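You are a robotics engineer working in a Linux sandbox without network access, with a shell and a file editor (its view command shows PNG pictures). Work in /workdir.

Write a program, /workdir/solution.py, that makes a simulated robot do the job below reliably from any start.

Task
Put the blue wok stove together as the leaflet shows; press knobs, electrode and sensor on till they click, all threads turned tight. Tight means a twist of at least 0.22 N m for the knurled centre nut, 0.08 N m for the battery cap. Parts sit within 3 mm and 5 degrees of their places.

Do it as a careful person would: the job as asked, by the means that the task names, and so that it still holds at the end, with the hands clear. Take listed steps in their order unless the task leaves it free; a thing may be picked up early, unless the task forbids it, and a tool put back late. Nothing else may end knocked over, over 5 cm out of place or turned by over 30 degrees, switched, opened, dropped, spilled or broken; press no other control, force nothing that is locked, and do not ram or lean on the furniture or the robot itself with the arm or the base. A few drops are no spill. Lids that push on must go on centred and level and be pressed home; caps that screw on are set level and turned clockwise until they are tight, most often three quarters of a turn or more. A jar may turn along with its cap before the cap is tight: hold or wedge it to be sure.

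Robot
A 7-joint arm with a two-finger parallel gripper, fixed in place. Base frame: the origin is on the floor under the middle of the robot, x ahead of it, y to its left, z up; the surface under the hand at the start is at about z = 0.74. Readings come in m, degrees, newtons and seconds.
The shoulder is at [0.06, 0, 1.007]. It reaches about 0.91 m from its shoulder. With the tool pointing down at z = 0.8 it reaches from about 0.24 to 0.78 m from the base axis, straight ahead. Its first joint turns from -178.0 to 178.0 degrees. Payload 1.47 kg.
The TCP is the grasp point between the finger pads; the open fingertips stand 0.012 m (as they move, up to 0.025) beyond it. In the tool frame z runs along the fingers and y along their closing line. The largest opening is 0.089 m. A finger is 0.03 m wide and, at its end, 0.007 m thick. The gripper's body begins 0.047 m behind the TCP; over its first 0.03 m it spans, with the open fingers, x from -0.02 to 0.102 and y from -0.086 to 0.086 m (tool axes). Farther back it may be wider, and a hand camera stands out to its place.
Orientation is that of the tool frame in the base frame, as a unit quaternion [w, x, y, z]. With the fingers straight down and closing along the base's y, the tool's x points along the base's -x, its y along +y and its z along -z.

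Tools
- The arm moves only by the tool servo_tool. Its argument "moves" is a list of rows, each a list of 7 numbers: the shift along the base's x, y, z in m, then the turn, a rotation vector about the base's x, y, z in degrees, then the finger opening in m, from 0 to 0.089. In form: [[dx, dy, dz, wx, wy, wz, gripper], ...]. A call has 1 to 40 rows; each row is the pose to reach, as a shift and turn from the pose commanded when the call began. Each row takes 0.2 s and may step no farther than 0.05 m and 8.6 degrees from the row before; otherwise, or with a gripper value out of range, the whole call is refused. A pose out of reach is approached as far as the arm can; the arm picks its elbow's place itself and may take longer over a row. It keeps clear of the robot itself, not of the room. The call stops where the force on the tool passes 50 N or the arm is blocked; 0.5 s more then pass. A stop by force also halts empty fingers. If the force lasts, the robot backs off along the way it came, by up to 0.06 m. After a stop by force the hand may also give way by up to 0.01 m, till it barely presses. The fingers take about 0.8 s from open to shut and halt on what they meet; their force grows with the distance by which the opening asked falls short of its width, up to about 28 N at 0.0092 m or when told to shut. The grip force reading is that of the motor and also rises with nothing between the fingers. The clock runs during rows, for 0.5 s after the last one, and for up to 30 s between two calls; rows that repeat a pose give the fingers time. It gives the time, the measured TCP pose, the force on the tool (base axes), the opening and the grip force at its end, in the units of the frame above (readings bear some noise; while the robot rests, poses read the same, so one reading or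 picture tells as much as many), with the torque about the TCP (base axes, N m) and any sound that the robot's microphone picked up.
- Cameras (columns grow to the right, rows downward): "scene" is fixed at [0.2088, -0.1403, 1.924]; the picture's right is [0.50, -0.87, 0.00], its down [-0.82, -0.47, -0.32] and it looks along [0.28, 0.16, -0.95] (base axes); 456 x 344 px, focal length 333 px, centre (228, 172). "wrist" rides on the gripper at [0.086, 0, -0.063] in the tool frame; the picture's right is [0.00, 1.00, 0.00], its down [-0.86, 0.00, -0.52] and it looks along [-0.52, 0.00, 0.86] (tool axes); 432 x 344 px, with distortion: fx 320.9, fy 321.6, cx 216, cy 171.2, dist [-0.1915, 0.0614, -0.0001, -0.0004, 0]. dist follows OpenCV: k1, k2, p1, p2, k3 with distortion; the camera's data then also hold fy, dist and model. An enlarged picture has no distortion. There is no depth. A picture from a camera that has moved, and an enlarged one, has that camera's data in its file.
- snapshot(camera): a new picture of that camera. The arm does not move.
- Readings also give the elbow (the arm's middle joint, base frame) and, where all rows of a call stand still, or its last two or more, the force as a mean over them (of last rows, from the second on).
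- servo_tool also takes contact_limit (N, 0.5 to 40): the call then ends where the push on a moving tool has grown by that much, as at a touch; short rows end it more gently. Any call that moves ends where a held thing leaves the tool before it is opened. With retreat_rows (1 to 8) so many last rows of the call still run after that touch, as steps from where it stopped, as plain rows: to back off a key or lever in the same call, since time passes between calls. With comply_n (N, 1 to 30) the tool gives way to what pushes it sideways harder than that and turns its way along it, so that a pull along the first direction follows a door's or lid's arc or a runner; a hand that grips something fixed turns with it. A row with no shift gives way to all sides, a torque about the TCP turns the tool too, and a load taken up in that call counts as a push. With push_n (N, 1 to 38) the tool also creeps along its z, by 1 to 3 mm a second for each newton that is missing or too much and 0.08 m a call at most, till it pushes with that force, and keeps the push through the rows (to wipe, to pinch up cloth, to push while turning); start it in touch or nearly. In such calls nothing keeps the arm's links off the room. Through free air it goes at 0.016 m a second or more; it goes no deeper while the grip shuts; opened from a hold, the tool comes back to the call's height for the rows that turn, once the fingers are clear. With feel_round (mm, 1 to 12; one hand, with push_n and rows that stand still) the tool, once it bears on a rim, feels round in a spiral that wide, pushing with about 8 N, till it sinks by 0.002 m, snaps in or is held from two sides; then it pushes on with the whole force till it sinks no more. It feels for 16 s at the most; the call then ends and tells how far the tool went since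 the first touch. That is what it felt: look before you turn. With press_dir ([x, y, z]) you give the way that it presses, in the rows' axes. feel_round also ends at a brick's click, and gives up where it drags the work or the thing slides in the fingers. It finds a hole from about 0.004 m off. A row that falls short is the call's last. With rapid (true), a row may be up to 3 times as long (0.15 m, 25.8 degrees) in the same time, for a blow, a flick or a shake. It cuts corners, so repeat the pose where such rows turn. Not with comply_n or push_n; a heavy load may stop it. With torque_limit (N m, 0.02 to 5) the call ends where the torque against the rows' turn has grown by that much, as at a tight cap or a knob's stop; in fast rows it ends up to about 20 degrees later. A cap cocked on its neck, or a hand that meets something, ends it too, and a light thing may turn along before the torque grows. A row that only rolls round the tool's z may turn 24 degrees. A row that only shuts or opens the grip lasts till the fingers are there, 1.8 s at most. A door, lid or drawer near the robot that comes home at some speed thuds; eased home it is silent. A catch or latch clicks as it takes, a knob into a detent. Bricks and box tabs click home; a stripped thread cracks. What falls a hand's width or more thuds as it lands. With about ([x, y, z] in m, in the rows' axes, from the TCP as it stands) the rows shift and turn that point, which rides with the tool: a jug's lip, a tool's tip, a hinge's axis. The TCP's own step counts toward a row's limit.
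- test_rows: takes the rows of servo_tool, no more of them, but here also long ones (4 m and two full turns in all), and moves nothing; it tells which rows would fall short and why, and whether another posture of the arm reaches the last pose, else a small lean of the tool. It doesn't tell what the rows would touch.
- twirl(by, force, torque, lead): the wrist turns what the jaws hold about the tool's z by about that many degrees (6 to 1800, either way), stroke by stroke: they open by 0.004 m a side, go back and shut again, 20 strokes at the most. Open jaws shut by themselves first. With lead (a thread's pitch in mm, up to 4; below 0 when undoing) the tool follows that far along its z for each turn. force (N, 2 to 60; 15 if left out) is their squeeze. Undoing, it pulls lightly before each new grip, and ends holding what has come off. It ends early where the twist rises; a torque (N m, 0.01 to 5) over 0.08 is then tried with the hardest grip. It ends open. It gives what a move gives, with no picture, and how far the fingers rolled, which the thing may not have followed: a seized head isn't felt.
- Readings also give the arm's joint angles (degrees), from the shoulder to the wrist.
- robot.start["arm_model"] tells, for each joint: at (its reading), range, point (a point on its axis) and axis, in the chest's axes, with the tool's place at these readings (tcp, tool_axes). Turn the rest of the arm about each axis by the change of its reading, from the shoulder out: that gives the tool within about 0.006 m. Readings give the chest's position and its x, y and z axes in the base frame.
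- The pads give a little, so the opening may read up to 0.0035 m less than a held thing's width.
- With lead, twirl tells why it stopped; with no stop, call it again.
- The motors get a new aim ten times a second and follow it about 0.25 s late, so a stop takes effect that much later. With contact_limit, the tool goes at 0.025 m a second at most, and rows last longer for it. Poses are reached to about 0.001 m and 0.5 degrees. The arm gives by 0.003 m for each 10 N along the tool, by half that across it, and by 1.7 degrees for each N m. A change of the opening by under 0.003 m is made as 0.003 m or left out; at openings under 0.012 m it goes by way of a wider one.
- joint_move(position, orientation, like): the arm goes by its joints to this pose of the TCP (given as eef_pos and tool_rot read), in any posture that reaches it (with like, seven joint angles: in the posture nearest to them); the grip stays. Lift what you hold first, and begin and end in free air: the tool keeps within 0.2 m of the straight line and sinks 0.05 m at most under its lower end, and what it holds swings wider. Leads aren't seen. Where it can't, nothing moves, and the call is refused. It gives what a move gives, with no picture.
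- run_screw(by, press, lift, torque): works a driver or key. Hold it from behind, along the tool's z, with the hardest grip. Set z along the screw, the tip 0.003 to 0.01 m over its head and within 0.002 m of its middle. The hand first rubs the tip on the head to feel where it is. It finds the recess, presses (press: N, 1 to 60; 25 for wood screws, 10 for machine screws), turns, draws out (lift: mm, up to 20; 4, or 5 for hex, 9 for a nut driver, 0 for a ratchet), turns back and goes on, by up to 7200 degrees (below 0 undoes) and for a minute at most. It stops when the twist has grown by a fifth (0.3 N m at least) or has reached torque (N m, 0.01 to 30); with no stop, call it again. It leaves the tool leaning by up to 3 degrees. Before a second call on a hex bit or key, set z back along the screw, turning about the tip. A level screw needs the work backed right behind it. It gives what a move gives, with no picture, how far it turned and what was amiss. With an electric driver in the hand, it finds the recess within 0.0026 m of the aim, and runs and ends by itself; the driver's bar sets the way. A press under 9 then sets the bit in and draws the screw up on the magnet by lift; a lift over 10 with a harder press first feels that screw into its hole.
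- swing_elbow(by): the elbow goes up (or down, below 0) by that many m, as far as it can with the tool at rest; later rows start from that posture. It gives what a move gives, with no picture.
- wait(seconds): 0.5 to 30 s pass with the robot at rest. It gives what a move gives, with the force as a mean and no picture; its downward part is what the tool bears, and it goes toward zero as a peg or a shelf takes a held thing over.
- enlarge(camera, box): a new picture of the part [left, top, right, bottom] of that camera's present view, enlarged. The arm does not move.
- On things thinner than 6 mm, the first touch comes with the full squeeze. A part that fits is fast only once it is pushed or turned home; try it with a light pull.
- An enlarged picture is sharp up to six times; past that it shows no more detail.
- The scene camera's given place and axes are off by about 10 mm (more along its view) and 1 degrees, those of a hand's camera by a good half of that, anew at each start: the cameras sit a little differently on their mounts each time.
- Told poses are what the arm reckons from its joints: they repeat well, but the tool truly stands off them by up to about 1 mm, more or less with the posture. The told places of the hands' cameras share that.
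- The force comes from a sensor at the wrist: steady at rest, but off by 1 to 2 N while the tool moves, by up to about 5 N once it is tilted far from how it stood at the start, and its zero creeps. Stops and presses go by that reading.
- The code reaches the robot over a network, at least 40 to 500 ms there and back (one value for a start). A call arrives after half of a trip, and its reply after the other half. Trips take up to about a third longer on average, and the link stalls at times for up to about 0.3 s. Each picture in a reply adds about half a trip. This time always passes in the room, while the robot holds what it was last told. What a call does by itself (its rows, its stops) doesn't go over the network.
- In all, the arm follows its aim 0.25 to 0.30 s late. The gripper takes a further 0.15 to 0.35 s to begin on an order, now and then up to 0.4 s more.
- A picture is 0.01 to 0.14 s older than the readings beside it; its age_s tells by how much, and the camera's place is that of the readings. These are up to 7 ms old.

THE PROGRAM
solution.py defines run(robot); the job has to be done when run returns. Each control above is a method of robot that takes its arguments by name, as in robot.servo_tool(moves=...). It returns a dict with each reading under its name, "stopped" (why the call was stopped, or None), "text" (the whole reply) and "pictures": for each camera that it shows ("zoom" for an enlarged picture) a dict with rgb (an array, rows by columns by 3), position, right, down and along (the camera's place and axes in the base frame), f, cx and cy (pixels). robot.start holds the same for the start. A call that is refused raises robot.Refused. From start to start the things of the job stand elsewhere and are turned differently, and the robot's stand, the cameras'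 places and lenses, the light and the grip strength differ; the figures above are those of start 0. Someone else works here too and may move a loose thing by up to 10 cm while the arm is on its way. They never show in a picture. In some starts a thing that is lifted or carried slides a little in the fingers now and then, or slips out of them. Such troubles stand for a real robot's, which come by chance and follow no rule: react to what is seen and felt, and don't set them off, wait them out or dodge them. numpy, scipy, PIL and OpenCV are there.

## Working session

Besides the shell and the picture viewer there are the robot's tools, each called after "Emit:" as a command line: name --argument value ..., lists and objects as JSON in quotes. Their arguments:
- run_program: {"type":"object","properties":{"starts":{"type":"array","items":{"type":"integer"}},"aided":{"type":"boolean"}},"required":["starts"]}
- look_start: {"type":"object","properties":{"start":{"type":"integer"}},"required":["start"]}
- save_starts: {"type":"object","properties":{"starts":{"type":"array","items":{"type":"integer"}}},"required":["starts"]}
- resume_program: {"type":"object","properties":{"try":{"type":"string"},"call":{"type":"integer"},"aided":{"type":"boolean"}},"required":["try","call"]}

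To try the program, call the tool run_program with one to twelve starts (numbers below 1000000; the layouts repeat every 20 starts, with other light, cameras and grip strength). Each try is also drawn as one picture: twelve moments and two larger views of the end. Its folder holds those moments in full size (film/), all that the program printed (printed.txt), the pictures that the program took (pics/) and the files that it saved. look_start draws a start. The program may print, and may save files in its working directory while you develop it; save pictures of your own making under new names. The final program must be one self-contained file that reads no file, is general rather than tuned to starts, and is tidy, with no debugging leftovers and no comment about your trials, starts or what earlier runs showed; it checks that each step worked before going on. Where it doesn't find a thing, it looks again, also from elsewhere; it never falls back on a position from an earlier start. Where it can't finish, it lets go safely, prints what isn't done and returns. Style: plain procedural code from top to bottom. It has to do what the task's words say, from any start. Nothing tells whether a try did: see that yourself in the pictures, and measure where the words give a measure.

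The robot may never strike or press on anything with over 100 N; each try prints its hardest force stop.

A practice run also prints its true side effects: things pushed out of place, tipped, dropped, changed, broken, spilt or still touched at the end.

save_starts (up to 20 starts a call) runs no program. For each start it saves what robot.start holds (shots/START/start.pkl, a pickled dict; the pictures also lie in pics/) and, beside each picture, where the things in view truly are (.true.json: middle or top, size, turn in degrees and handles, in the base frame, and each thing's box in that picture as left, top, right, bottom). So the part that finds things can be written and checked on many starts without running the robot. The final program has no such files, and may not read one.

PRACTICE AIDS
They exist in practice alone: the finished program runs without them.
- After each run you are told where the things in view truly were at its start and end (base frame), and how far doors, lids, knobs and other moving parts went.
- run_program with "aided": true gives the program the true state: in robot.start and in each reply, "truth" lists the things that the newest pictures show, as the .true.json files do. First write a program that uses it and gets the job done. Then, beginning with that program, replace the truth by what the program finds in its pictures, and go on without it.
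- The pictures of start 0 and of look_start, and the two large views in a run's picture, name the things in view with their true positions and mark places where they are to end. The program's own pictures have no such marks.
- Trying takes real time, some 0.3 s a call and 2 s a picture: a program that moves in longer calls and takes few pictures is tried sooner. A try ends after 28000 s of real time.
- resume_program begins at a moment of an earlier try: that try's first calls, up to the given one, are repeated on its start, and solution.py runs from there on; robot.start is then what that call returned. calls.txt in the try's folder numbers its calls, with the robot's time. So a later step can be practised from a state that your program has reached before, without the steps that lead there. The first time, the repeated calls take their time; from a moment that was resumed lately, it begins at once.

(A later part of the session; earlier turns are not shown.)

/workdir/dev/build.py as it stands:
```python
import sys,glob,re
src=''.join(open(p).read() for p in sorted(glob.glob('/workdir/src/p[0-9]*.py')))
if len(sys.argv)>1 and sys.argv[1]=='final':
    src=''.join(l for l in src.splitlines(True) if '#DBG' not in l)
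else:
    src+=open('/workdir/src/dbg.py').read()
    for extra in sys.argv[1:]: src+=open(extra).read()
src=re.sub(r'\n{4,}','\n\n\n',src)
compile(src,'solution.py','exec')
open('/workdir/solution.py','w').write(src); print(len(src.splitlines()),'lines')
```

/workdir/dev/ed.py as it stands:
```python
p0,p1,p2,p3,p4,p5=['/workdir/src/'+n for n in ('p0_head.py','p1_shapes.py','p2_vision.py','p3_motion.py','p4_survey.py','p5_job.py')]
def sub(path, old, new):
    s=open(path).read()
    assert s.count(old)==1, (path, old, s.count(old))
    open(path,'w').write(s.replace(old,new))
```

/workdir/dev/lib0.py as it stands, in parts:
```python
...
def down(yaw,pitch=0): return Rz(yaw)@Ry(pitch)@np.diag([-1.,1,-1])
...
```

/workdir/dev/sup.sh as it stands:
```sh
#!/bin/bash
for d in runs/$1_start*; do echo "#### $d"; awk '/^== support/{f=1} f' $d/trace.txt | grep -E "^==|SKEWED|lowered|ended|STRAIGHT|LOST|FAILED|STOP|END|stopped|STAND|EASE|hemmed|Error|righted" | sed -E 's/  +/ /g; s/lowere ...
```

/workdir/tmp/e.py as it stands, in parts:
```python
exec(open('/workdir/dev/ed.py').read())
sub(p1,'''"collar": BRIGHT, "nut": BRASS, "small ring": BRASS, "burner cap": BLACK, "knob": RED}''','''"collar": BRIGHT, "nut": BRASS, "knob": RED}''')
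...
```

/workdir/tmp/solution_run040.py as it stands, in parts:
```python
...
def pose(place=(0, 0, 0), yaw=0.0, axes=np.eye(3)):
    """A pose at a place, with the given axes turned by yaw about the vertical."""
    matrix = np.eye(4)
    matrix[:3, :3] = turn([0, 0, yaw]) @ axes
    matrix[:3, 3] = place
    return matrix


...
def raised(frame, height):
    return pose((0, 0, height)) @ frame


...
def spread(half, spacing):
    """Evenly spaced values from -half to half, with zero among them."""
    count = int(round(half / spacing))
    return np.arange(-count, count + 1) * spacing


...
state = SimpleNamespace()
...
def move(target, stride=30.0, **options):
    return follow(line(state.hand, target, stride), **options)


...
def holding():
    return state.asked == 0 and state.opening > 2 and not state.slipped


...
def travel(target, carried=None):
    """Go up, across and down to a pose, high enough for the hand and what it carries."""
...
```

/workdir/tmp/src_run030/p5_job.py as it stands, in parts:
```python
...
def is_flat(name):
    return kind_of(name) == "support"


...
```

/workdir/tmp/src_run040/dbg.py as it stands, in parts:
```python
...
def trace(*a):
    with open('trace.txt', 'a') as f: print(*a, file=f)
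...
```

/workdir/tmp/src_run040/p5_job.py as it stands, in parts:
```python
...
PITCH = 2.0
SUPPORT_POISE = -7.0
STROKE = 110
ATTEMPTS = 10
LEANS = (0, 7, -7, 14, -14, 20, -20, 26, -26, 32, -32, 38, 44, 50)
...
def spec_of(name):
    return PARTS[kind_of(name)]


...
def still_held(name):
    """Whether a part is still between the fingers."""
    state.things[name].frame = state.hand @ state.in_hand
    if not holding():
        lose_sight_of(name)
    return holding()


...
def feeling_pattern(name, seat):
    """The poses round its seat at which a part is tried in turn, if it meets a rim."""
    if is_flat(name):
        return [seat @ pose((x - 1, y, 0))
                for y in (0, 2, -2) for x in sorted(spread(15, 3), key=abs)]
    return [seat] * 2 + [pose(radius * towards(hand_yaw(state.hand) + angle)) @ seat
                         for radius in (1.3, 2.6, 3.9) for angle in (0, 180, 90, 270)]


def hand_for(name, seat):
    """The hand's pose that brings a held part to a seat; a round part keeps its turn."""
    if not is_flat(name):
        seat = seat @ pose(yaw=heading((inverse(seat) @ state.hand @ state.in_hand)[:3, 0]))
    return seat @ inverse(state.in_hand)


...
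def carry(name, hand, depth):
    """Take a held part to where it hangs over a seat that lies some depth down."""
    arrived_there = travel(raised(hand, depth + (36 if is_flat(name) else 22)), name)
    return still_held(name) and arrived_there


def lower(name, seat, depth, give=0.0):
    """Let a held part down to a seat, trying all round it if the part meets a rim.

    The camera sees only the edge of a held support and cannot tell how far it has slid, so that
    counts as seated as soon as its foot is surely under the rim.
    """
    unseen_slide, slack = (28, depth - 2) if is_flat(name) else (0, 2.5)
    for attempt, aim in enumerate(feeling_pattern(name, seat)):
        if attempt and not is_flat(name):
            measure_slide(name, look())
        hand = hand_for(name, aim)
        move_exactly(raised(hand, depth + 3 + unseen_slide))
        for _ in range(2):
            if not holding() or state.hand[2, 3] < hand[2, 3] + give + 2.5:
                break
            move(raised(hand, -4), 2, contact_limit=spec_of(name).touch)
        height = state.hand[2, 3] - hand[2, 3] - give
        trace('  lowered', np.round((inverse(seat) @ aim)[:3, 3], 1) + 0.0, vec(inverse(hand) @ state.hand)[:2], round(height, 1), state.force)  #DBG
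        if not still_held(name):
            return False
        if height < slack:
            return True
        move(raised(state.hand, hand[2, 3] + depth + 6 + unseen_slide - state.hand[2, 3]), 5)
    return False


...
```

```bash
cd /workdir && awk '/^== support 4/{f=1} f' runs/043_start2/trace.txt | grep -v "travel\|toppled?" | cut -c1-170 | sed -n '1,30p'; echo ......; awk '/^== support 4/{f=1} f' runs/043_start4/trace.txt | grep -v "travel\|  slide" | cut -c1-170 | sed -n '14,75p' | grep -v "lowered.* 19\.\|lowered.* 18\."
```

```text
== support 4 308.1
  plan support 4 [26.0, 0.0, 0.0, 216.0, 38.0, 25.0, 12.5] 12.2
  side [ 0.07  0.42 -0.03] 0.3 0.73 TRUE [-0.78 -0.82 -0.32] tilt 0 z [12, 115]
  hover [-0.   -0.14 -0.14] 0.69 TRUE [-0.7  -0.75 -0.32] tilt 0 z [12, 115]
  down [ 0.33  0.05 -0.41  0.16  0.1  -0.03] [ 0.3 -0.2 -0.1]
  shut 5.9 [ 0.3 -0.5  0.2]
  SKEWED 6 10 foot [-16.11   0.    -6.29]
   NOT ARRIVED [ 2.31 -0.87 -3.74 -0.05  0.02 -0.19] [-16.9, 20.6, -29.5, 96.5, -7.2, 85.0, 139.4]
  lowered [-1.  0.  0.] [12.94  0.5 ] 29.3 [ 0.4 -0.6  0.6]
  lowered [-4.  0.  0.] [13.3   0.45] 29.9 [ 0.6 -0.8  0.5]
  lowered [2. 0. 0.] [12.83 -0.3 ] 28.7 [ 0.4 -0.8  0.6]
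  lowered [-7.  0.  0.] [13.57  0.54] 30.0 [ 0.2 -0.1  0.7]
  lowered [5. 0. 0.] [12.54  0.11] 28.1 [ 0.4 -0.4  1.2]
  lowered [-10.   0.   0.] [3.36 0.37] 7.9 [ 0.1 -0.3  0.7]
  STOVE AGAIN [ 0.01 -0.19 -0.07] 0.6895714136959078
  plan support 4 [26.0, 0.0, 0.0, 216.0, 37.0, 25.0, 12.5] 12.2
  side [-4.43  7.21 -5.89] 14.8 0.0 TRUE [-32.28  29.04 -30.43] tilt 64 z [-35, 88]
  LOST support 4 [ 259.08 -768.73  752.08] [(array([ 565., -377.,   91.]), 'tilt', 0), (array([ 461., -466.,   91.]), 'tilt', 0), (array([ 475., -274.,   91.]), 'tilt', 0
  MOVED battery 0.06
  MOVED battery cap 0.02
  found support 4 [ 310.25 -714.55  -43.38] 0.06
  found battery [(array([  78.86, -626.15,    0.  ]), 0.38)]
  found battery cap [(array([ 155.61, -613.53,    0.  ]), 0.6)]
  MOVED battery 0.05
  found support 4 [ 328.5  -695.01  -45.21] 0.16
  found battery []
  found support 4 [ 242.86 -706.75  132.78] 0.05
  found battery []
  found support 4 [ 295.92 -663.71  132.94] 0.0
  found battery []
......
  lowered [5. 0. 0.] [ 0.53 -0.55] 52.6 [-0.7  0.1  0.5]
  lowered [-10.   0.   0.] [-0.11  0.23] 55.4 [-0.5  0.3  0.4]
   HEARD ['heard: thud']
   HEARD ['heard: thud']
  stove [ 0.18  0.55 -0.  ] 0.62 2.85
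  ended [ 6.71  0.24 -0.14] 0.3 0.09 TRUE [85.25 98.38 -0.21] tilt 0 z [40, 143]
  ended [ 6.21  0.58 -0.07] 0.7 0.09 TRUE [85.76 98.04 -0.28] tilt 0 z [40, 143]
  LOST support 4 [ 313.37 -314.96  779.97] [(array([ 518., -310.,   91.]), 'tilt', 0), (array([ 424., -411.,   91.]), 'tilt', 0), (array([ 416., -217.,   91.]), 'tilt', 0
  MOVED sensor 0.02
  found support 4 [ 117.26 -619.55  138.37] 0.08
  found sensor [ 134.53 -304.6    57.13] 0.12
  toppled? support 4 [ 170.69 -429.91] 81 0.24 0.5
  toppled? support 4 [ 137.29 -428.18] -100 0.14 0.5
  toppled? support 4 [-157.41 -575.02] 135 0.14 0.5
  toppled? support 4 [-113.28 -428.47] -37 0.13 0.5
  toppled? support 4 [ 138.95 -422.6 ] 79 0.47 0.5
  toppled? support 4 [ 171.67 -436.76] -99 0.13 0.5
  toppled? support 4 [-188.41 -615.92] 35 0.1 0.5
  toppled? support 4 [  69.84 -255.  ] 88 0.27 0.5
  found support 4 [ 176.92 -618.    -48.33] 0.04
  found sensor [ 134.63 -304.66   57.13] 0.11
  toppled? support 4 [ 169.39 -429.14] 82 0.26 0.5
  toppled? support 4 [ 135.6  -429.27] -96 0.3 0.5
  toppled? support 4 [ 125.94 -402.91] -9 0.21 0.5
  toppled? support 4 [  91.57 -246.32] -135 0.15 0.5
  toppled? support 4 [ 136.36 -424.52] 81 0.54 0.5
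  toppled? support 4 [ 168.81 -432.69] -96 0.23 0.54
  toppled? support 4 [ 173.63 -405.61] -146 0.09 0.54
  toppled? support 4 [ 139.68 -384.35] 85 0.1 0.54
  STAND UP (0, array([ 231.71, -574.9 ]), 45, 4.7) 161
  hover [ 0.27 -0.   -0.  ] 0.49 
  down [ 2.67 -0.12 -0.3  -0.07  0.26  0.15] [-0.5 -2.4  5.2]
  shut 20.9 [ 0.5 -0.5  1.8]
  held [-0.82 -0.  ] free [ 0.6  -0.83 -4.32 -0.53  0.65  0.03] 0.58
  plan support 4 [0.0, 0.0, 0.0, 206.0, 234.0, 25.0, 11.9] 4.3
  side [ 2.08 -4.86 -0.24] 0.8 0.01 TRUE [ -8.2  -71.99 -56.11] tilt 84 z [-8, 22]
  LOST support 4 [ 233.23 -579.33  751.99] [(array([ 518., -310.,   91.]), 'tilt', 0), (array([ 424., -411.,   91.]), 'tilt', 0), (array([ 416., -217.,   91.]), 'tilt', 0
  found support 4 [ 157.03 -644.15  -45.74] 0.06
  found sensor [ 134.92 -304.49   57.13] 0.17
  toppled? support 4 [ 222.92 -633.08] -150 0.36 0.5
  toppled? support 4 [ 243.15 -660.07] 30 0.16 0.5
  toppled? support 4 [ -15.38 -353.7 ] -135 0.18 0.5
  toppled? support 4 [ 232.01 -686.95] 128 0.15 0.5
  toppled? support 4 [ 238.46 -662.24] -151 0.55 0.5
  toppled? support 4 [  -1.95 -373.7 ] -151 0.0 0.55
  toppled? support 4 [ 217.36 -636.25] -137 0.43 0.55
  toppled? support 4 [ -93.11 -689.18] 135 0.09 0.55
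```

```bash
cd /workdir && python3 - <<'E'
from PIL import Image
import glob
fs=sorted(glob.glob('runs/043_start2/film/*'))[-6:]+sorted(glob.glob('runs/043_start4/film/*'))[-6:]
S=Image.new('RGB',(4*400,3*300))
for i,f in enumerate(fs):
    im=Image.open(f).convert('RGB').crop((55,0,585,400)).resize((400,300)); S.paste(im,((i%4)*400,(i//4)*300))
S.save('tmp/sheet.png'); print([f.split('/')[-1] for f in fs])
E
```

```text
['06_213s.png', '07_269s.png', '08_336s.png', '09_429s.png', '10_504s.png', '11_604s.png', '06_223s.png', '07_276s.png', '08_343s.png', '09_422s.png', '10_522s.png', '11_624s.png']
```

View /workdir/tmp/sheet.png

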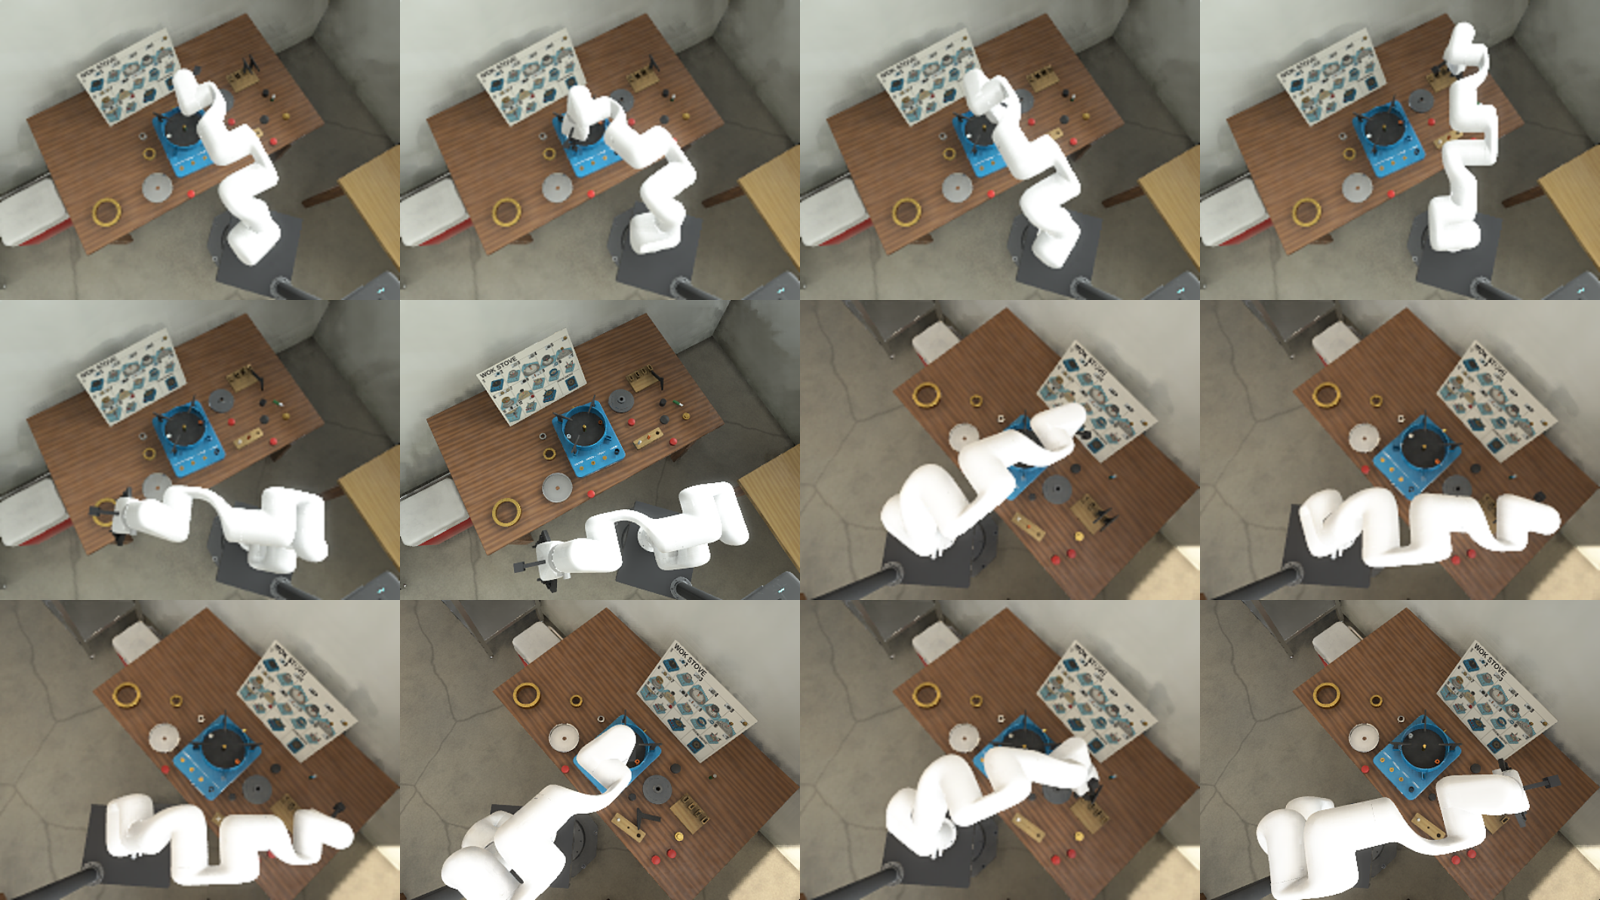

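```bash
cd /workdir && python3 - <<'E'
exec(open('/workdir/dev/ed.py').read())
sub(p5, '''        return [seat @ pose((x - 1, y, 0))
                for y in (0, 2, -2) for x in sorted(spread(15, 3), key=abs)]''',
'''        return [seat @ pose((x, y, 0))
                for y in (0, 2, -2) for x in (-1, 2, 5, 8, 11, 14, -4, -7, -10, -13)]''')
sub(p5, '''    """Take a held part to where it hangs over a seat that lies some depth down."""
    arrived_there = travel(raised(hand, depth + (36 if is_flat(name) else 22)), name)
    return still_held(name) and arrived_there

''', '''    """Take a held part to where it hangs over a seat that lies some depth down.

    A support comes down a little outside of that, as its foot may have swung towards the shield.
    """
    over = raised(hand, depth + 22)
    if is_flat(name):
        over = raised(pose(14 * (hand @ state.in_hand)[:3, 0]) @ hand, depth + 3 + UNSEEN_SLIDE)
    arrived_there = travel(over, name)
    return still_held(name) and arrived_there


def settle_in_slot(name, seat):
    """If a slot hems in a held support's foot, let it swing the support upright; tells if so."""
    begin, across, hand = state.hand, seat[:3, 1], hand_for(name, seat)
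    pushes = [across @ move(pose(shift * across) @ begin, 2)["ft_force"] for shift in (4, -4)]
    hemmed_in = pushes[1] - pushes[0] > 1.5
    trace('  hemmed', round(pushes[1] - pushes[0], 1))  #DBG
    move(raised(hand, begin[2, 3] - hand[2, 3]) if hemmed_in else begin, 2)
    if hemmed_in:
        move(raised(hand, -4), 2, contact_limit=spec_of(name).touch)
        trace('  righted', round(state.hand[2, 3] - hand[2, 3], 1))  #DBG
    return hemmed_in

''')
sub(p5, '''    """Let a held part down to a seat, trying all round it if the part meets a rim.

    The camera sees only the edge of a held support and cannot tell how far it has slid, so that
    counts as seated as soon as its foot is surely under the rim.
    """
    unseen_slide, slack = (28, depth - 2) if is_flat(name) else (0, 2.5)
''', '''    """Let a held part down to a seat, trying all round it if the part meets a rim.

    The camera sees only the edge of a held support and cannot tell how it has slid or swung, so
    unless that goes straight home, the hand feels whether its foot is in the slot.
    """
    unseen_slide = UNSEEN_SLIDE if is_flat(name) else 0
''')
sub(p5, '''        if not still_held(name):
            return False
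        if height < slack:
            return True
        move(raised(state.hand, hand[2, 3] + depth + 6 + unseen_slide - state.hand[2, 3]), 5)
''', '''        seated = height < 2.5
        if is_flat(name) and holding() and (attempt or not seated):
            seated = height < depth - 2 and settle_in_slot(name, seat)
        if not still_held(name):
            return False
        if seated:
            return True
        move(raised(state.hand, hand[2, 3] + depth + 3 + unseen_slide - state.hand[2, 3]), 5)
''')
sub(p5, 'SUPPORT_POISE = -7.0\n', 'SUPPORT_POISE = -7.0\nUNSEEN_SLIDE = 28\n')
E
sed -i 's/depth + 3 + unseen_slide - state.hand\[2, 3\]), 5)/depth + 4 + unseen_slide - state.hand[2, 3]), 5)/' src/p5_job.py
sed -n '/^def lower/,/^def set_down/p' src/p5_job.py; python3 dev/build.py tmp/exp10.py
```

```text
def lower(name, seat, depth, give=0.0):
    """Let a held part down to a seat, trying all round it if the part meets a rim.

    The camera sees only the edge of a held support and cannot tell how it has slid or swung, so
    unless that goes straight home, the hand feels whether its foot is in the slot.
    """
    unseen_slide = UNSEEN_SLIDE if is_flat(name) else 0
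    for attempt, aim in enumerate(feeling_pattern(name, seat)):
        if attempt and not is_flat(name):
            measure_slide(name, look())
        hand = hand_for(name, aim)
        move_exactly(raised(hand, depth + 3 + unseen_slide))
        for _ in range(2):
            if not holding() or state.hand[2, 3] < hand[2, 3] + give + 2.5:
                break
            move(raised(hand, -4), 2, contact_limit=spec_of(name).touch)
        height = state.hand[2, 3] - hand[2, 3] - give
        trace('  lowered', np.round((inverse(seat) @ aim)[:3, 3], 1) + 0.0, vec(inverse(hand) @ state.hand)[:2], round(height, 1), state.force)  #DBG
        seated = height < 2.5
        if is_flat(name) and holding() and (attempt or not seated):
            seated = height < depth - 2 and settle_in_slot(name, seat)
        if not still_held(name):
            return False
        if seated:
            return True
        move(raised(state.hand, hand[2, 3] + depth + 4 + unseen_slide - state.hand[2, 3]), 5)
    return False


def set_down(name, seat, hand):
2192 lines
```

Emit:
run_program --starts '[0,2,3,4,5,6]' --aided true

```text
start 0: the program ran to its end; ended at 421 s after 210 calls; force stops 0; side effects: none; picture: runs/044_start0/film.png
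truly, at the start (base frame, m): wok stove body middle [0.534, 0.03, 0.792], turned -90.0 degrees; drip pan middle [0.425, 0.277, 0.749], turned -9.0 degrees; air collar middle [0.546, 0.216, 0.749], turned -117.0 degrees; burner body middle [0.652, -0.185, 0.754], turned -91.0 degrees; large flame ring middle [0.417, 0.441, 0.753], turned 102.0 degrees; small flame ring middle [0.668, 0.218, 0.75], turned -83.0 degrees; burner cap middle [0.45, -0.138, 0.748], turned 16.0 degrees; wind shield middle [0.689, 0.395, 0.77], turned 23.0 degrees; igniter battery middle [0.553, -0.138, 0.765], turned -33.0 degrees; pan support middle [0.644, -0.34, 0.803], turned -15.0 degrees; pan support middle [0.635, -0.375, 0.803], turned -15.0 degrees; pan support middle [0.625, -0.409, 0.803], turned -15.0 degrees; pan support middle [0.616, -0.444, 0.803], turned -15.0 degrees; knurled centre nut middle [0.543, -0.247, 0.75], turned -177.0 degrees; battery cap middle [0.523, -0.339, 0.757], turned 107.0 degrees; valve knob middle [0.346, -0.223, 0.751], turned 158.0 degrees
truly, at the end (base frame, m): wok stove body middle [0.534, 0.03, 0.792], turned -90.0 degrees; drip pan middle [0.425, 0.277, 0.749], turned -9.0 degrees; air collar middle [0.546, 0.216, 0.749], turned -117.0 degrees; burner body middle [0.652, -0.185, 0.754], turned -91.0 degrees; large flame ring middle [0.417, 0.441, 0.753], turned 102.0 degrees; small flame ring middle [0.668, 0.218, 0.75], turned -83.0 degrees; burner cap middle [0.45, -0.138, 0.748], turned 16.0 degrees; wind shield middle [0.561, 0.029, 0.81], turned -2.0 degrees; igniter battery middle [0.553, -0.138, 0.765], turned -33.0 degrees; pan support middle [0.628, 0.099, 0.831], turned 45.0 degrees; pan support middle [0.628, -0.039, 0.831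], turned -45.0 degrees; pan support middle [0.492, 0.098, 0.831], turned 135.0 degrees; pan support middle [0.491, -0.038, 0.831], turned -135.0 degrees; knurled centre nut middle [0.543, -0.247, 0.75], turned -177.0 degrees; battery cap middle [0.523, -0.339, 0.757], turned 107.0 degrees; valve knob middle [0.346, -0.223, 0.751], turned 158.0 degrees

start 2: the program ran to its end; ended at 388 s after 235 calls; force stops 0; side effects: none; picture: runs/044_start2/film.png
truly, at the start (base frame, m): wok stove body middle [0.45, -0.35, 0.792], turned -139.0 degrees; drip pan middle [0.512, -0.09, 0.749], turned -141.0 degrees; air collar middle [0.649, -0.3, 0.749], turned 51.0 degrees; burner body middle [0.347, -0.573, 0.754], turned -136.0 degrees; large flame ring middle [0.688, 0.072, 0.753], turned 36.0 degrees; small flame ring middle [0.593, -0.227, 0.75], turned -141.0 degrees; burner cap middle [0.128, -0.535, 0.748], turned 72.0 degrees; wind shield middle [0.757, -0.146, 0.77], turned 54.0 degrees; pan support middle [0.319, -0.68, 0.803], turned -45.0 degrees; pan support middle [0.294, -0.705, 0.803], turned -45.0 degrees; pan support middle [0.268, -0.731, 0.803], turned -45.0 degrees; pan support middle [0.242, -0.756, 0.803], turned -45.0 degrees; knurled centre nut middle [0.034, -0.578, 0.75], turned 23.0 degrees; battery cap middle [0.154, -0.665, 0.757], turned -58.0 degrees; valve knob middle [0.066, -0.438, 0.751], turned -68.0 degrees; valve knob middle [0.361, -0.103, 0.751], turned 167.0 degrees
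truly, at the end (base frame, m): wok stove body middle [0.45, -0.35, 0.792], turned -139.0 degrees; drip pan middle [0.512, -0.09, 0.749], turned -141.0 degrees; air collar middle [0.649, -0.3, 0.749], turned 51.0 degrees; burner body middle [0.347, -0.573, 0.754], turned -136.0 degrees; large flame ring middle [0.688, 0.072, 0.753], turned 36.0 degrees; small flame ring middle [0.593, -0.227, 0.75], turned -141.0 degrees; burner cap middle [0.128, -0.535, 0.748], turned 72.0 degrees; wind shield middle [0.469, -0.37, 0.81], turned 4.0 degrees; pan support middle [0.565, -0.377, 0.831], turned -4.0 degrees; pan support middle [0.46, -0.466, 0.831], turned -94.0 degrees; pan support middle [0.474, -0.274, 0.831], turned 86.0 degrees; pan support middle [0.37, -0.362, 0.831], turned 176.0 degrees; knurled centre nut middle [0.034, -0.578, 0.75], turned 23.0 degrees; spark electrode middle [0.214, -0.385, 0.776], turned -134.0 degrees; flame sensor middle [0.18, -0.421, 0.776], turned -134.0 degrees; battery cap middle [0.154, -0.665, 0.757], turned -58.0 degrees

start 3: the program ran to its end; ended at 428 s after 221 calls; force stops 0; side effects: none; picture: runs/044_start3/film.png
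truly, at the start (base frame, m): wok stove body middle [0.524, 0.022, 0.792], turned -91.0 degrees; drip pan middle [0.426, 0.228, 0.749], turned -90.0 degrees; air collar middle [0.536, 0.182, 0.749], turned -29.0 degrees; burner body middle [0.602, -0.19, 0.754], turned -79.0 degrees; large flame ring middle [0.399, 0.415, 0.753], turned 73.0 degrees; small flame ring middle [0.745, 0.196, 0.75], turned -65.0 degrees; burner cap middle [0.793, -0.224, 0.748], turned 2.0 degrees; wind shield middle [0.635, 0.384, 0.77], turned 161.0 degrees; igniter battery middle [0.743, -0.274, 0.765], turned -174.0 degrees; pan support middle [0.618, -0.294, 0.803], turned -2.0 degrees; pan support middle [0.617, -0.33, 0.803], turned -2.0 degrees; pan support middle [0.616, -0.366, 0.803], turned -2.0 degrees; pan support middle [0.614, -0.402, 0.803], turned -2.0 degrees; knurled centre nut middle [0.367, -0.155, 0.75], turned 8.0 degrees; battery cap middle [0.554, -0.524, 0.757], turned 15.0 degrees; valve knob middle [0.376, -0.215, 0.751], turned -8.0 degrees
truly, at the end (base frame, m): wok stove body middle [0.524, 0.022, 0.792], turned -91.0 degrees; drip pan middle [0.426, 0.228, 0.749], turned -90.0 degrees; air collar middle [0.536, 0.182, 0.749], turned -29.0 degrees; burner body middle [0.602, -0.19, 0.754], turned -79.0 degrees; large flame ring middle [0.399, 0.415, 0.753], turned 73.0 degrees; small flame ring middle [0.745, 0.196, 0.75], turned -65.0 degrees; burner cap middle [0.793, -0.224, 0.748], turned 2.0 degrees; wind shield middle [0.551, 0.021, 0.81], turned 110.0 degrees; igniter battery middle [0.743, -0.274, 0.765], turned -174.0 degrees; pan support middle [0.62, 0.089, 0.831], turned 44.0 degrees; pan support middle [0.617, -0.048, 0.831], turned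 -46.0 degrees; pan support middle [0.484, 0.092, 0.831], turned 134.0 degrees; pan support middle [0.48, -0.045, 0.831], turned -136.0 degrees; knurled centre nut middle [0.367, -0.155, 0.75], turned 8.0 degrees; battery cap middle [0.554, -0.524, 0.757], turned 15.0 degrees; valve knob middle [0.376, -0.215, 0.751], turned -8.0 degrees

start 4: the program ran to its end; ended at 1094 s after 730 calls; force stops 0; side effects: none; picture: runs/044_start4/film.png
truly, at the start (base frame, m): wok stove body middle [0.401, -0.296, 0.792], turned -133.0 degrees; drip pan middle [0.466, -0.056, 0.749], turned 129.0 degrees; air collar middle [0.563, -0.211, 0.749], turned 122.0 degrees; burner body middle [0.266, -0.464, 0.754], turned 138.0 degrees; large flame ring middle [0.655, 0.13, 0.753], turned -60.0 degrees; small flame ring middle [0.643, -0.094, 0.75], turned 38.0 degrees; burner cap middle [0.36, -0.541, 0.748], turned 32.0 degrees; wind shield middle [0.835, -0.169, 0.77], turned -48.0 degrees; igniter battery middle [0.331, -0.689, 0.765], turned 9.0 degrees; pan support middle [0.219, -0.564, 0.803], turned -47.0 degrees; pan support middle [0.193, -0.589, 0.803], turned -47.0 degrees; pan support middle [0.166, -0.613, 0.803], turned -47.0 degrees; pan support middle [0.14, -0.638, 0.803], turned -47.0 degrees; knurled centre nut middle [0.084, -0.552, 0.75], turned 108.0 degrees; battery cap middle [0.227, -0.36, 0.757], turned 9.0 degrees; valve knob middle [0.327, -0.075, 0.751], turned 39.0 degrees
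truly, at the end (base frame, m): wok stove body middle [0.401, -0.296, 0.792], turned -133.0 degrees; drip pan middle [0.466, -0.056, 0.749], turned 129.0 degrees; air collar middle [0.563, -0.211, 0.749], turned 122.0 degrees; burner body middle [0.266, -0.464, 0.754], turned 138.0 degrees; large flame ring middle [0.655, 0.13, 0.753], turned -60.0 degrees; small flame ring middle [0.643, -0.094, 0.75], turned 38.0 degrees; burner cap middle [0.36, -0.541, 0.748], turned 32.0 degrees; wind shield middle [0.422, -0.314, 0.81], turned -20.0 degrees; igniter battery middle [0.331, -0.689, 0.765], turned 9.0 degrees; pan support middle [0.518, -0.311, 0.831], turned 2.0 degrees; pan support middle [0.425, -0.422, 0.817], turned -88.0 degrees; pan support middle [0.185, -0.629, 0.766], turned -45.0 degrees; pan support middle [0.324, -0.317, 0.831], turned -178.0 degrees; knurled centre nut middle [0.084, -0.552, 0.75], turned 108.0 degrees; spark electrode middle [0.136, -0.306, 0.776], turned -123.0 degrees; flame sensor middle [0.109, -0.348, 0.776], turned -123.0 degrees

start 5: the program ran to its end; ended at 480 s after 232 calls; force stops 0; side effects: none; picture: runs/044_start5/film.png
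truly, at the start (base frame, m): wok stove body middle [0.484, 0.03, 0.792], turned -90.0 degrees; drip pan middle [0.363, 0.255, 0.749], turned -87.0 degrees; air collar middle [0.492, 0.243, 0.749], turned 53.0 degrees; burner body middle [0.564, -0.192, 0.754], turned -166.0 degrees; large flame ring middle [0.352, 0.486, 0.753], turned 96.0 degrees; small flame ring middle [0.558, 0.259, 0.75], turned 92.0 degrees; burner cap middle [0.44, -0.153, 0.748], turned -173.0 degrees; wind shield middle [0.601, 0.478, 0.77], turned 120.0 degrees; igniter battery middle [0.773, -0.303, 0.765], turned 152.0 degrees; pan support middle [0.546, -0.355, 0.803], turned -8.0 degrees; pan support middle [0.541, -0.391, 0.803], turned -8.0 degrees; pan support middle [0.536, -0.426, 0.803], turned -8.0 degrees; pan support middle [0.531, -0.462, 0.803], turned -8.0 degrees; knurled centre nut middle [0.407, -0.422, 0.75], turned 28.0 degrees; spark electrode middle [0.4, -0.265, 0.776], turned -90.0 degrees; flame sensor middle [0.4, -0.315, 0.776], turned -90.0 degrees
truly, at the end (base frame, m): wok stove body middle [0.484, 0.03, 0.792], turned -90.0 degrees; drip pan middle [0.363, 0.255, 0.749], turned -87.0 degrees; air collar middle [0.492, 0.243, 0.749], turned 53.0 degrees; burner body middle [0.564, -0.192, 0.754], turned -166.0 degrees; large flame ring middle [0.352, 0.486, 0.753], turned 96.0 degrees; small flame ring middle [0.558, 0.259, 0.75], turned 92.0 degrees; burner cap middle [0.44, -0.153, 0.748], turned -173.0 degrees; wind shield middle [0.511, 0.029, 0.81], turned 76.0 degrees; igniter battery middle [0.773, -0.303, 0.765], turned 152.0 degrees; pan support middle [0.579, 0.098, 0.831], turned 45.0 degrees; pan support middle [0.579, -0.039, 0.831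], turned -45.0 degrees; pan support middle [0.442, 0.099, 0.831], turned 135.0 degrees; pan support middle [0.441, -0.038, 0.831], turned -135.0 degrees; knurled centre nut middle [0.407, -0.422, 0.75], turned 28.0 degrees; battery cap middle [0.503, -0.526, 0.757], turned 25.0 degrees; valve knob middle [0.332, -0.161, 0.751], turned 33.0 degrees

start 6: the program ran to its end; ended at 603 s after 349 calls; force stops 0; side effects: none; picture: runs/044_start6/film.png
truly, at the start (base frame, m): wok stove body middle [0.465, -0.284, 0.792], turned -141.0 degrees; drip pan middle [0.521, 0.002, 0.749], turned -132.0 degrees; air collar middle [0.61, -0.078, 0.749], turned -127.0 degrees; burner body middle [0.317, -0.482, 0.754], turned -145.0 degrees; large flame ring middle [0.681, 0.116, 0.753], turned -153.0 degrees; small flame ring middle [0.633, -0.174, 0.75], turned -101.0 degrees; burner cap middle [0.284, -0.154, 0.748], turned -130.0 degrees; wind shield middle [0.819, -0.096, 0.77], turned -114.0 degrees; igniter battery middle [0.285, -0.342, 0.765], turned 122.0 degrees; pan support middle [0.284, -0.612, 0.803], turned -60.0 degrees; pan support middle [0.253, -0.63, 0.803], turned -60.0 degrees; pan support middle [0.222, -0.648, 0.803], turned -60.0 degrees; pan support middle [0.191, -0.666, 0.803], turned -60.0 degrees; knurled centre nut middle [0.227, -0.21, 0.75], turned -130.0 degrees; battery cap middle [0.017, -0.406, 0.757], turned -175.0 degrees; valve knob middle [0.186, -0.529, 0.751], turned 107.0 degrees
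truly, at the end (base frame, m): wok stove body middle [0.465, -0.284, 0.792], turned -141.0 degrees; drip pan middle [0.521, 0.002, 0.749], turned -132.0 degrees; air collar middle [0.61, -0.078, 0.749], turned -127.0 degrees; burner body middle [0.317, -0.482, 0.754], turned -145.0 degrees; large flame ring middle [0.681, 0.116, 0.753], turned -153.0 degrees; small flame ring middle [0.633, -0.174, 0.75], turned -101.0 degrees; burner cap middle [0.284, -0.154, 0.748], turned -130.0 degrees; wind shield middle [0.482, -0.305, 0.81], turned -84.0 degrees; igniter battery middle [0.285, -0.342, 0.765], turned 122.0 degrees; pan support middle [0.577, -0.314, 0.831], turned -6.0 degrees; pan support middle [0.469, -0.413, 0.817], turned -96.0 degrees; pan support middle [0.222, -0.648, 0.803], turned -60.0 degrees; pan support middle [0.191, -0.666, 0.803], turned -60.0 degrees; knurled centre nut middle [0.227, -0.21, 0.75], turned -130.0 degrees; battery cap middle [0.017, -0.406, 0.757], turned -175.0 degrees; valve knob middle [0.186, -0.529, 0.751], turned 107.0 degrees
```

```bash
cd /workdir && W=520 dev/sup.sh 044
```

```text
#### runs/044_start0
 
support 1 SKEWED 4 4 foot [-6.87 -0 -5.22] L(-1 0)31.0 L(2 0)30.6 L(5 0)7.1 hemmed 5.6 righted 5.3 ended 0.6 0.75 t0 
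support 2 SKEWED 10 6 foot [-10.21 0 -9.87] L(-1 0)35.9 L(2 0)10.4 hemmed 3.6 righted 9.7 ended 0.2 0.77 t0 
support 3 SKEWED 2 8 foot [-11.47 0 -1.59] L(-1 0)27.7 L(2 0)2.3 hemmed 6.0 righted 1.8 ended 0.3 0.79 t0 
support 4 SKEWED 15 3 foot [ -5.09 -0 -16.25] L(-1 0)42.5 L(2 0)16.7 hemmed 4.3 righted 16.3 ended 0.6 0.76 t0 END 420.6 cpu 43 

#### runs/044_start2
 
support 1 SKEWED 5 -4 foot [ 5.5 0 -4.37] L(-1 0)30.0 L(2 0)30.3 L(5 0)30.6 L(8 0)37.5 L(11 0)37.5 L(14 0)37.4 L(-4 0)11.5 hemmed 4.9 righted 11.9 ended 1.0 0.72 t0 
support 2 LOST support L(-1 0)-0.4 ended 0.4 0.75 t0 
support 3 SKEWED 20 5 foot [ -9.82 -0 -19.94] L(-1 0)47.8 L(2 0)21.9 hemmed 1.9 righted 21.7 ended 0.2 0.77 t0 
support 4 SKEWED 6 10 foot [-15.07 -0 -5.22] L(-1 0)31.9 L(2 0)31.8 L(5 0)7.0 hemmed 5.6 righted 6.5 ended 0.9 0.76 t0 END 387.9 cpu 45 

#### runs/044_start3
 
support 1 SKEWED 4 4 foot [-7.09 0 -4.58] L(-1 0)29.8 L(2 0)29.6 L(5 0)6.2 hemmed 5.2 righted 4.9 ended 0.7 0.74 t0 
support 2 SKEWED 10 6 foot [-10.48 0 -10.01] L(-1 0)35.0 L(2 0)9.5 hemmed 4.3 righted 9.1 ended 0.1 0.74 t0 
support 3 SKEWED 2 8 foot [-11.94 -0 -2.24] L(-1 0)27.8 L(2 0)27.5 L(5 0)3.0 hemmed 7.0 righted 1.9 ended 0.3 0.73 t0 
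support 4 SKEWED 15 3 foot [ -5.05 -0 -15.77] L(-1 0)41.4 L(2 0)41.1 L(5 0)15.7 hemmed 5.6 righted 15.0 ended 1.1 0.77 t0 END 427.5 cpu 43 

#### runs/044_start4
 
support 1 SKEWED 5 -4 foot [ 5.64 -0 -4.35] L(-1 0)29.3 L(2 0)29.5 L(5 0)29.8 L(8 0)29.8 L(11 0)30.0 L(14 0)30.2 L(-4 0)4.2 hemmed 4.1 righted 4.5 ended 0.6 0.7 t0 
support 2 SKEWED 10 -7 foot [11.49 -0 -8.59] L(-1 0)34.3 L(2 0)34.7 L(5 0)35.0 L(8 0)35.4 L(11 0)35.4 L(14 0)9.4 hemmed 1.9 righted 7.4 ended 0.1 0.06 t43 ended 2.1 0.12 t43 LOST support STAND UP None 132 STAND UP None 132 STAND UP None 132 STAND UP None 132 STAND UP None 132 FAILED support 2 
support 3 SKEWED 20 5 foot [ -9.78 0 -20.19] L(-1 0)46.3 L(2 0)46.0 L(5 0)46.6 L(8 0)46.8 L(11 0)47.0 L(14 0)46.8 L(-4 0)46.6 L(-7 0)45.9 L(-10 0)45.8 L(-13 0)45.3 L(-1 2)45.3 L(2 2)45.4 L(5 2)45.4 L(8 2)45.4 L(11 2)45.1 L(14 2)45.3 L(-4 2)45.2 L(-7 2)45.3 L(-10 2)45.2 L(-13 2)45.3 L(-1 -2)44.0 L(2 -2)44.4 L(5 -2)44.5 L(8 -2)44.8 L(11 -2)45.3 L(14 -2)18.4 hemmed 1.1 L(-4 -2)46.5 L(-7 -2)46.0 L(-10 -2)31.0 L(-13 -2)32.0 L(-1 0)43.5 L(2 0)43.3 L(5 0)43.2 L(8 0)43.8 L(11 0)21.5 L(14 0)21.5 L(-4 0)43.4 L(-7 0)43.4 L(-1
support 4 SKEWED 6 10 foot [-16.57 0 -6.45] L(-1 0)32.9 L(2 0)32.2 L(5 0)7.4 hemmed 5.7 righted 6.6 ended 0.9 0.71 t0 END 1094.4 cpu 123 

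#### runs/044_start5
 
support 1 SKEWED 4 4 foot [-6.12 -0 -4.25] L(-1 0)30.4 L(2 0)30.1 L(5 0)7.4 hemmed 5.7 righted 4.7 ended 0.5 0.72 t0 
support 2 SKEWED 10 6 foot [-10.17 0 -9.75] L(-1 0)34.8 L(2 0)9.5 hemmed 3.7 righted 9.2 ended 2.6 0.71 t3 STR ended 2.8 0.76 t3 STR ended 0.5 0.76 t0 
support 3 SKEWED 2 8 foot [-11.93 0 -2.67] L(-1 0)27.9 L(2 0)2.2 hemmed 5.7 righted 1.9 ended 0.1 0.75 t0 
support 4 SKEWED 15 3 foot [ -5.55 -0 -15.28] L(-1 0)40.9 L(2 0)15.4 hemmed 5.2 righted 14.9 ended 0.9 0.7 t0 END 480.1 cpu 47 

#### runs/044_start6
 
support 1 SKEWED 5 -4 foot [ 5.98 -0 -4.24] L(-1 0)4.7 hemmed 4.1 righted 4.8 ended 3.1 0.76 t3 STR ended 0.6 0.76 t0 
support 2 SKEWED 10 -7 foot [12.08 0 -7.91] L(-1 0)33.8 L(2 0)34.2 L(5 0)34.5 L(8 0)35.1 L(11 0)35.3 L(14 0)12.8 hemmed 2.2 righted 6.3 ended 1.5 0.09 t42 ended 0.6 0.1 t42 LOST support ended 15.4 0.05 t42 STOP support 2 END 602.5 cpu 206 
```

```bash
cd /workdir && python3 - <<'E'
exec(open('/workdir/dev/ed.py').read())
sub(p5, '(-1, 2, 5, 8, 11, 14, -4, -7, -10, -13)', '(-1, 2, 5, 8, -4, -7, -10, -13, 11, 14)')
sub(p5, 'for shift in (4, -4)]', 'for shift in (5, -5)]')
sub(p5, 'pushes[1] - pushes[0] > 1.5', 'pushes[1] - pushes[0] > 2.5')
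E
sed -i 's/^CASES = .*/CASES = [(10, -7), (20, 5), (6, 10), (5, -4), (10, -7), (4, -6), (20, 5), (12, 4)]/' tmp/exp10.py; python3 dev/build.py tmp/exp10.py
awk '/^== support 3/{f=1} /^== support 4/{f=0} f' runs/044_start4/trace.txt | grep -v travel | sed -n '1,12p' | cut -c1-150
```

```text
2192 lines
== support 3 353.8
  plan support 3 [0.0, 0.0, 0.0, 213.0, 302.0, 8.9, 11.6] 6.0
  side [ 0.21  0.25 -0.13] 1.2 0.75 TRUE [-2.28 -1.74 -0.22] tilt 0 z [12, 115]
  hover [0.   0.24 0.15] 0.69 TRUE [-2.43 -1.88 -0.23] tilt 0 z [12, 115]
  down [ 0.17  0.11  0.1  -0.06 -0.23  0.27] [ 0.1 -0.1  0.6]
  shut 6.0 [ 0.  -0.2  0.3]
  SKEWED 20 5 foot [ -9.78   0.   -20.19]
  stove [-0.11 -0.26  0.01] 0.55 2.91
  lowered [-1.  0.  0.] [-0.86  0.67] 46.3 [-0.2  0.3  0.4]
  lowered [2. 0. 0.] [0.24 0.64] 46.0 [-0.1  0.1  0.6]
  lowered [5. 0. 0.] [-0.32 -0.17] 46.6 [0.  0.1 0.4]
  lowered [8. 0. 0.] [0.34 0.79] 46.8 [ 0.  -0.1  0.6]
```

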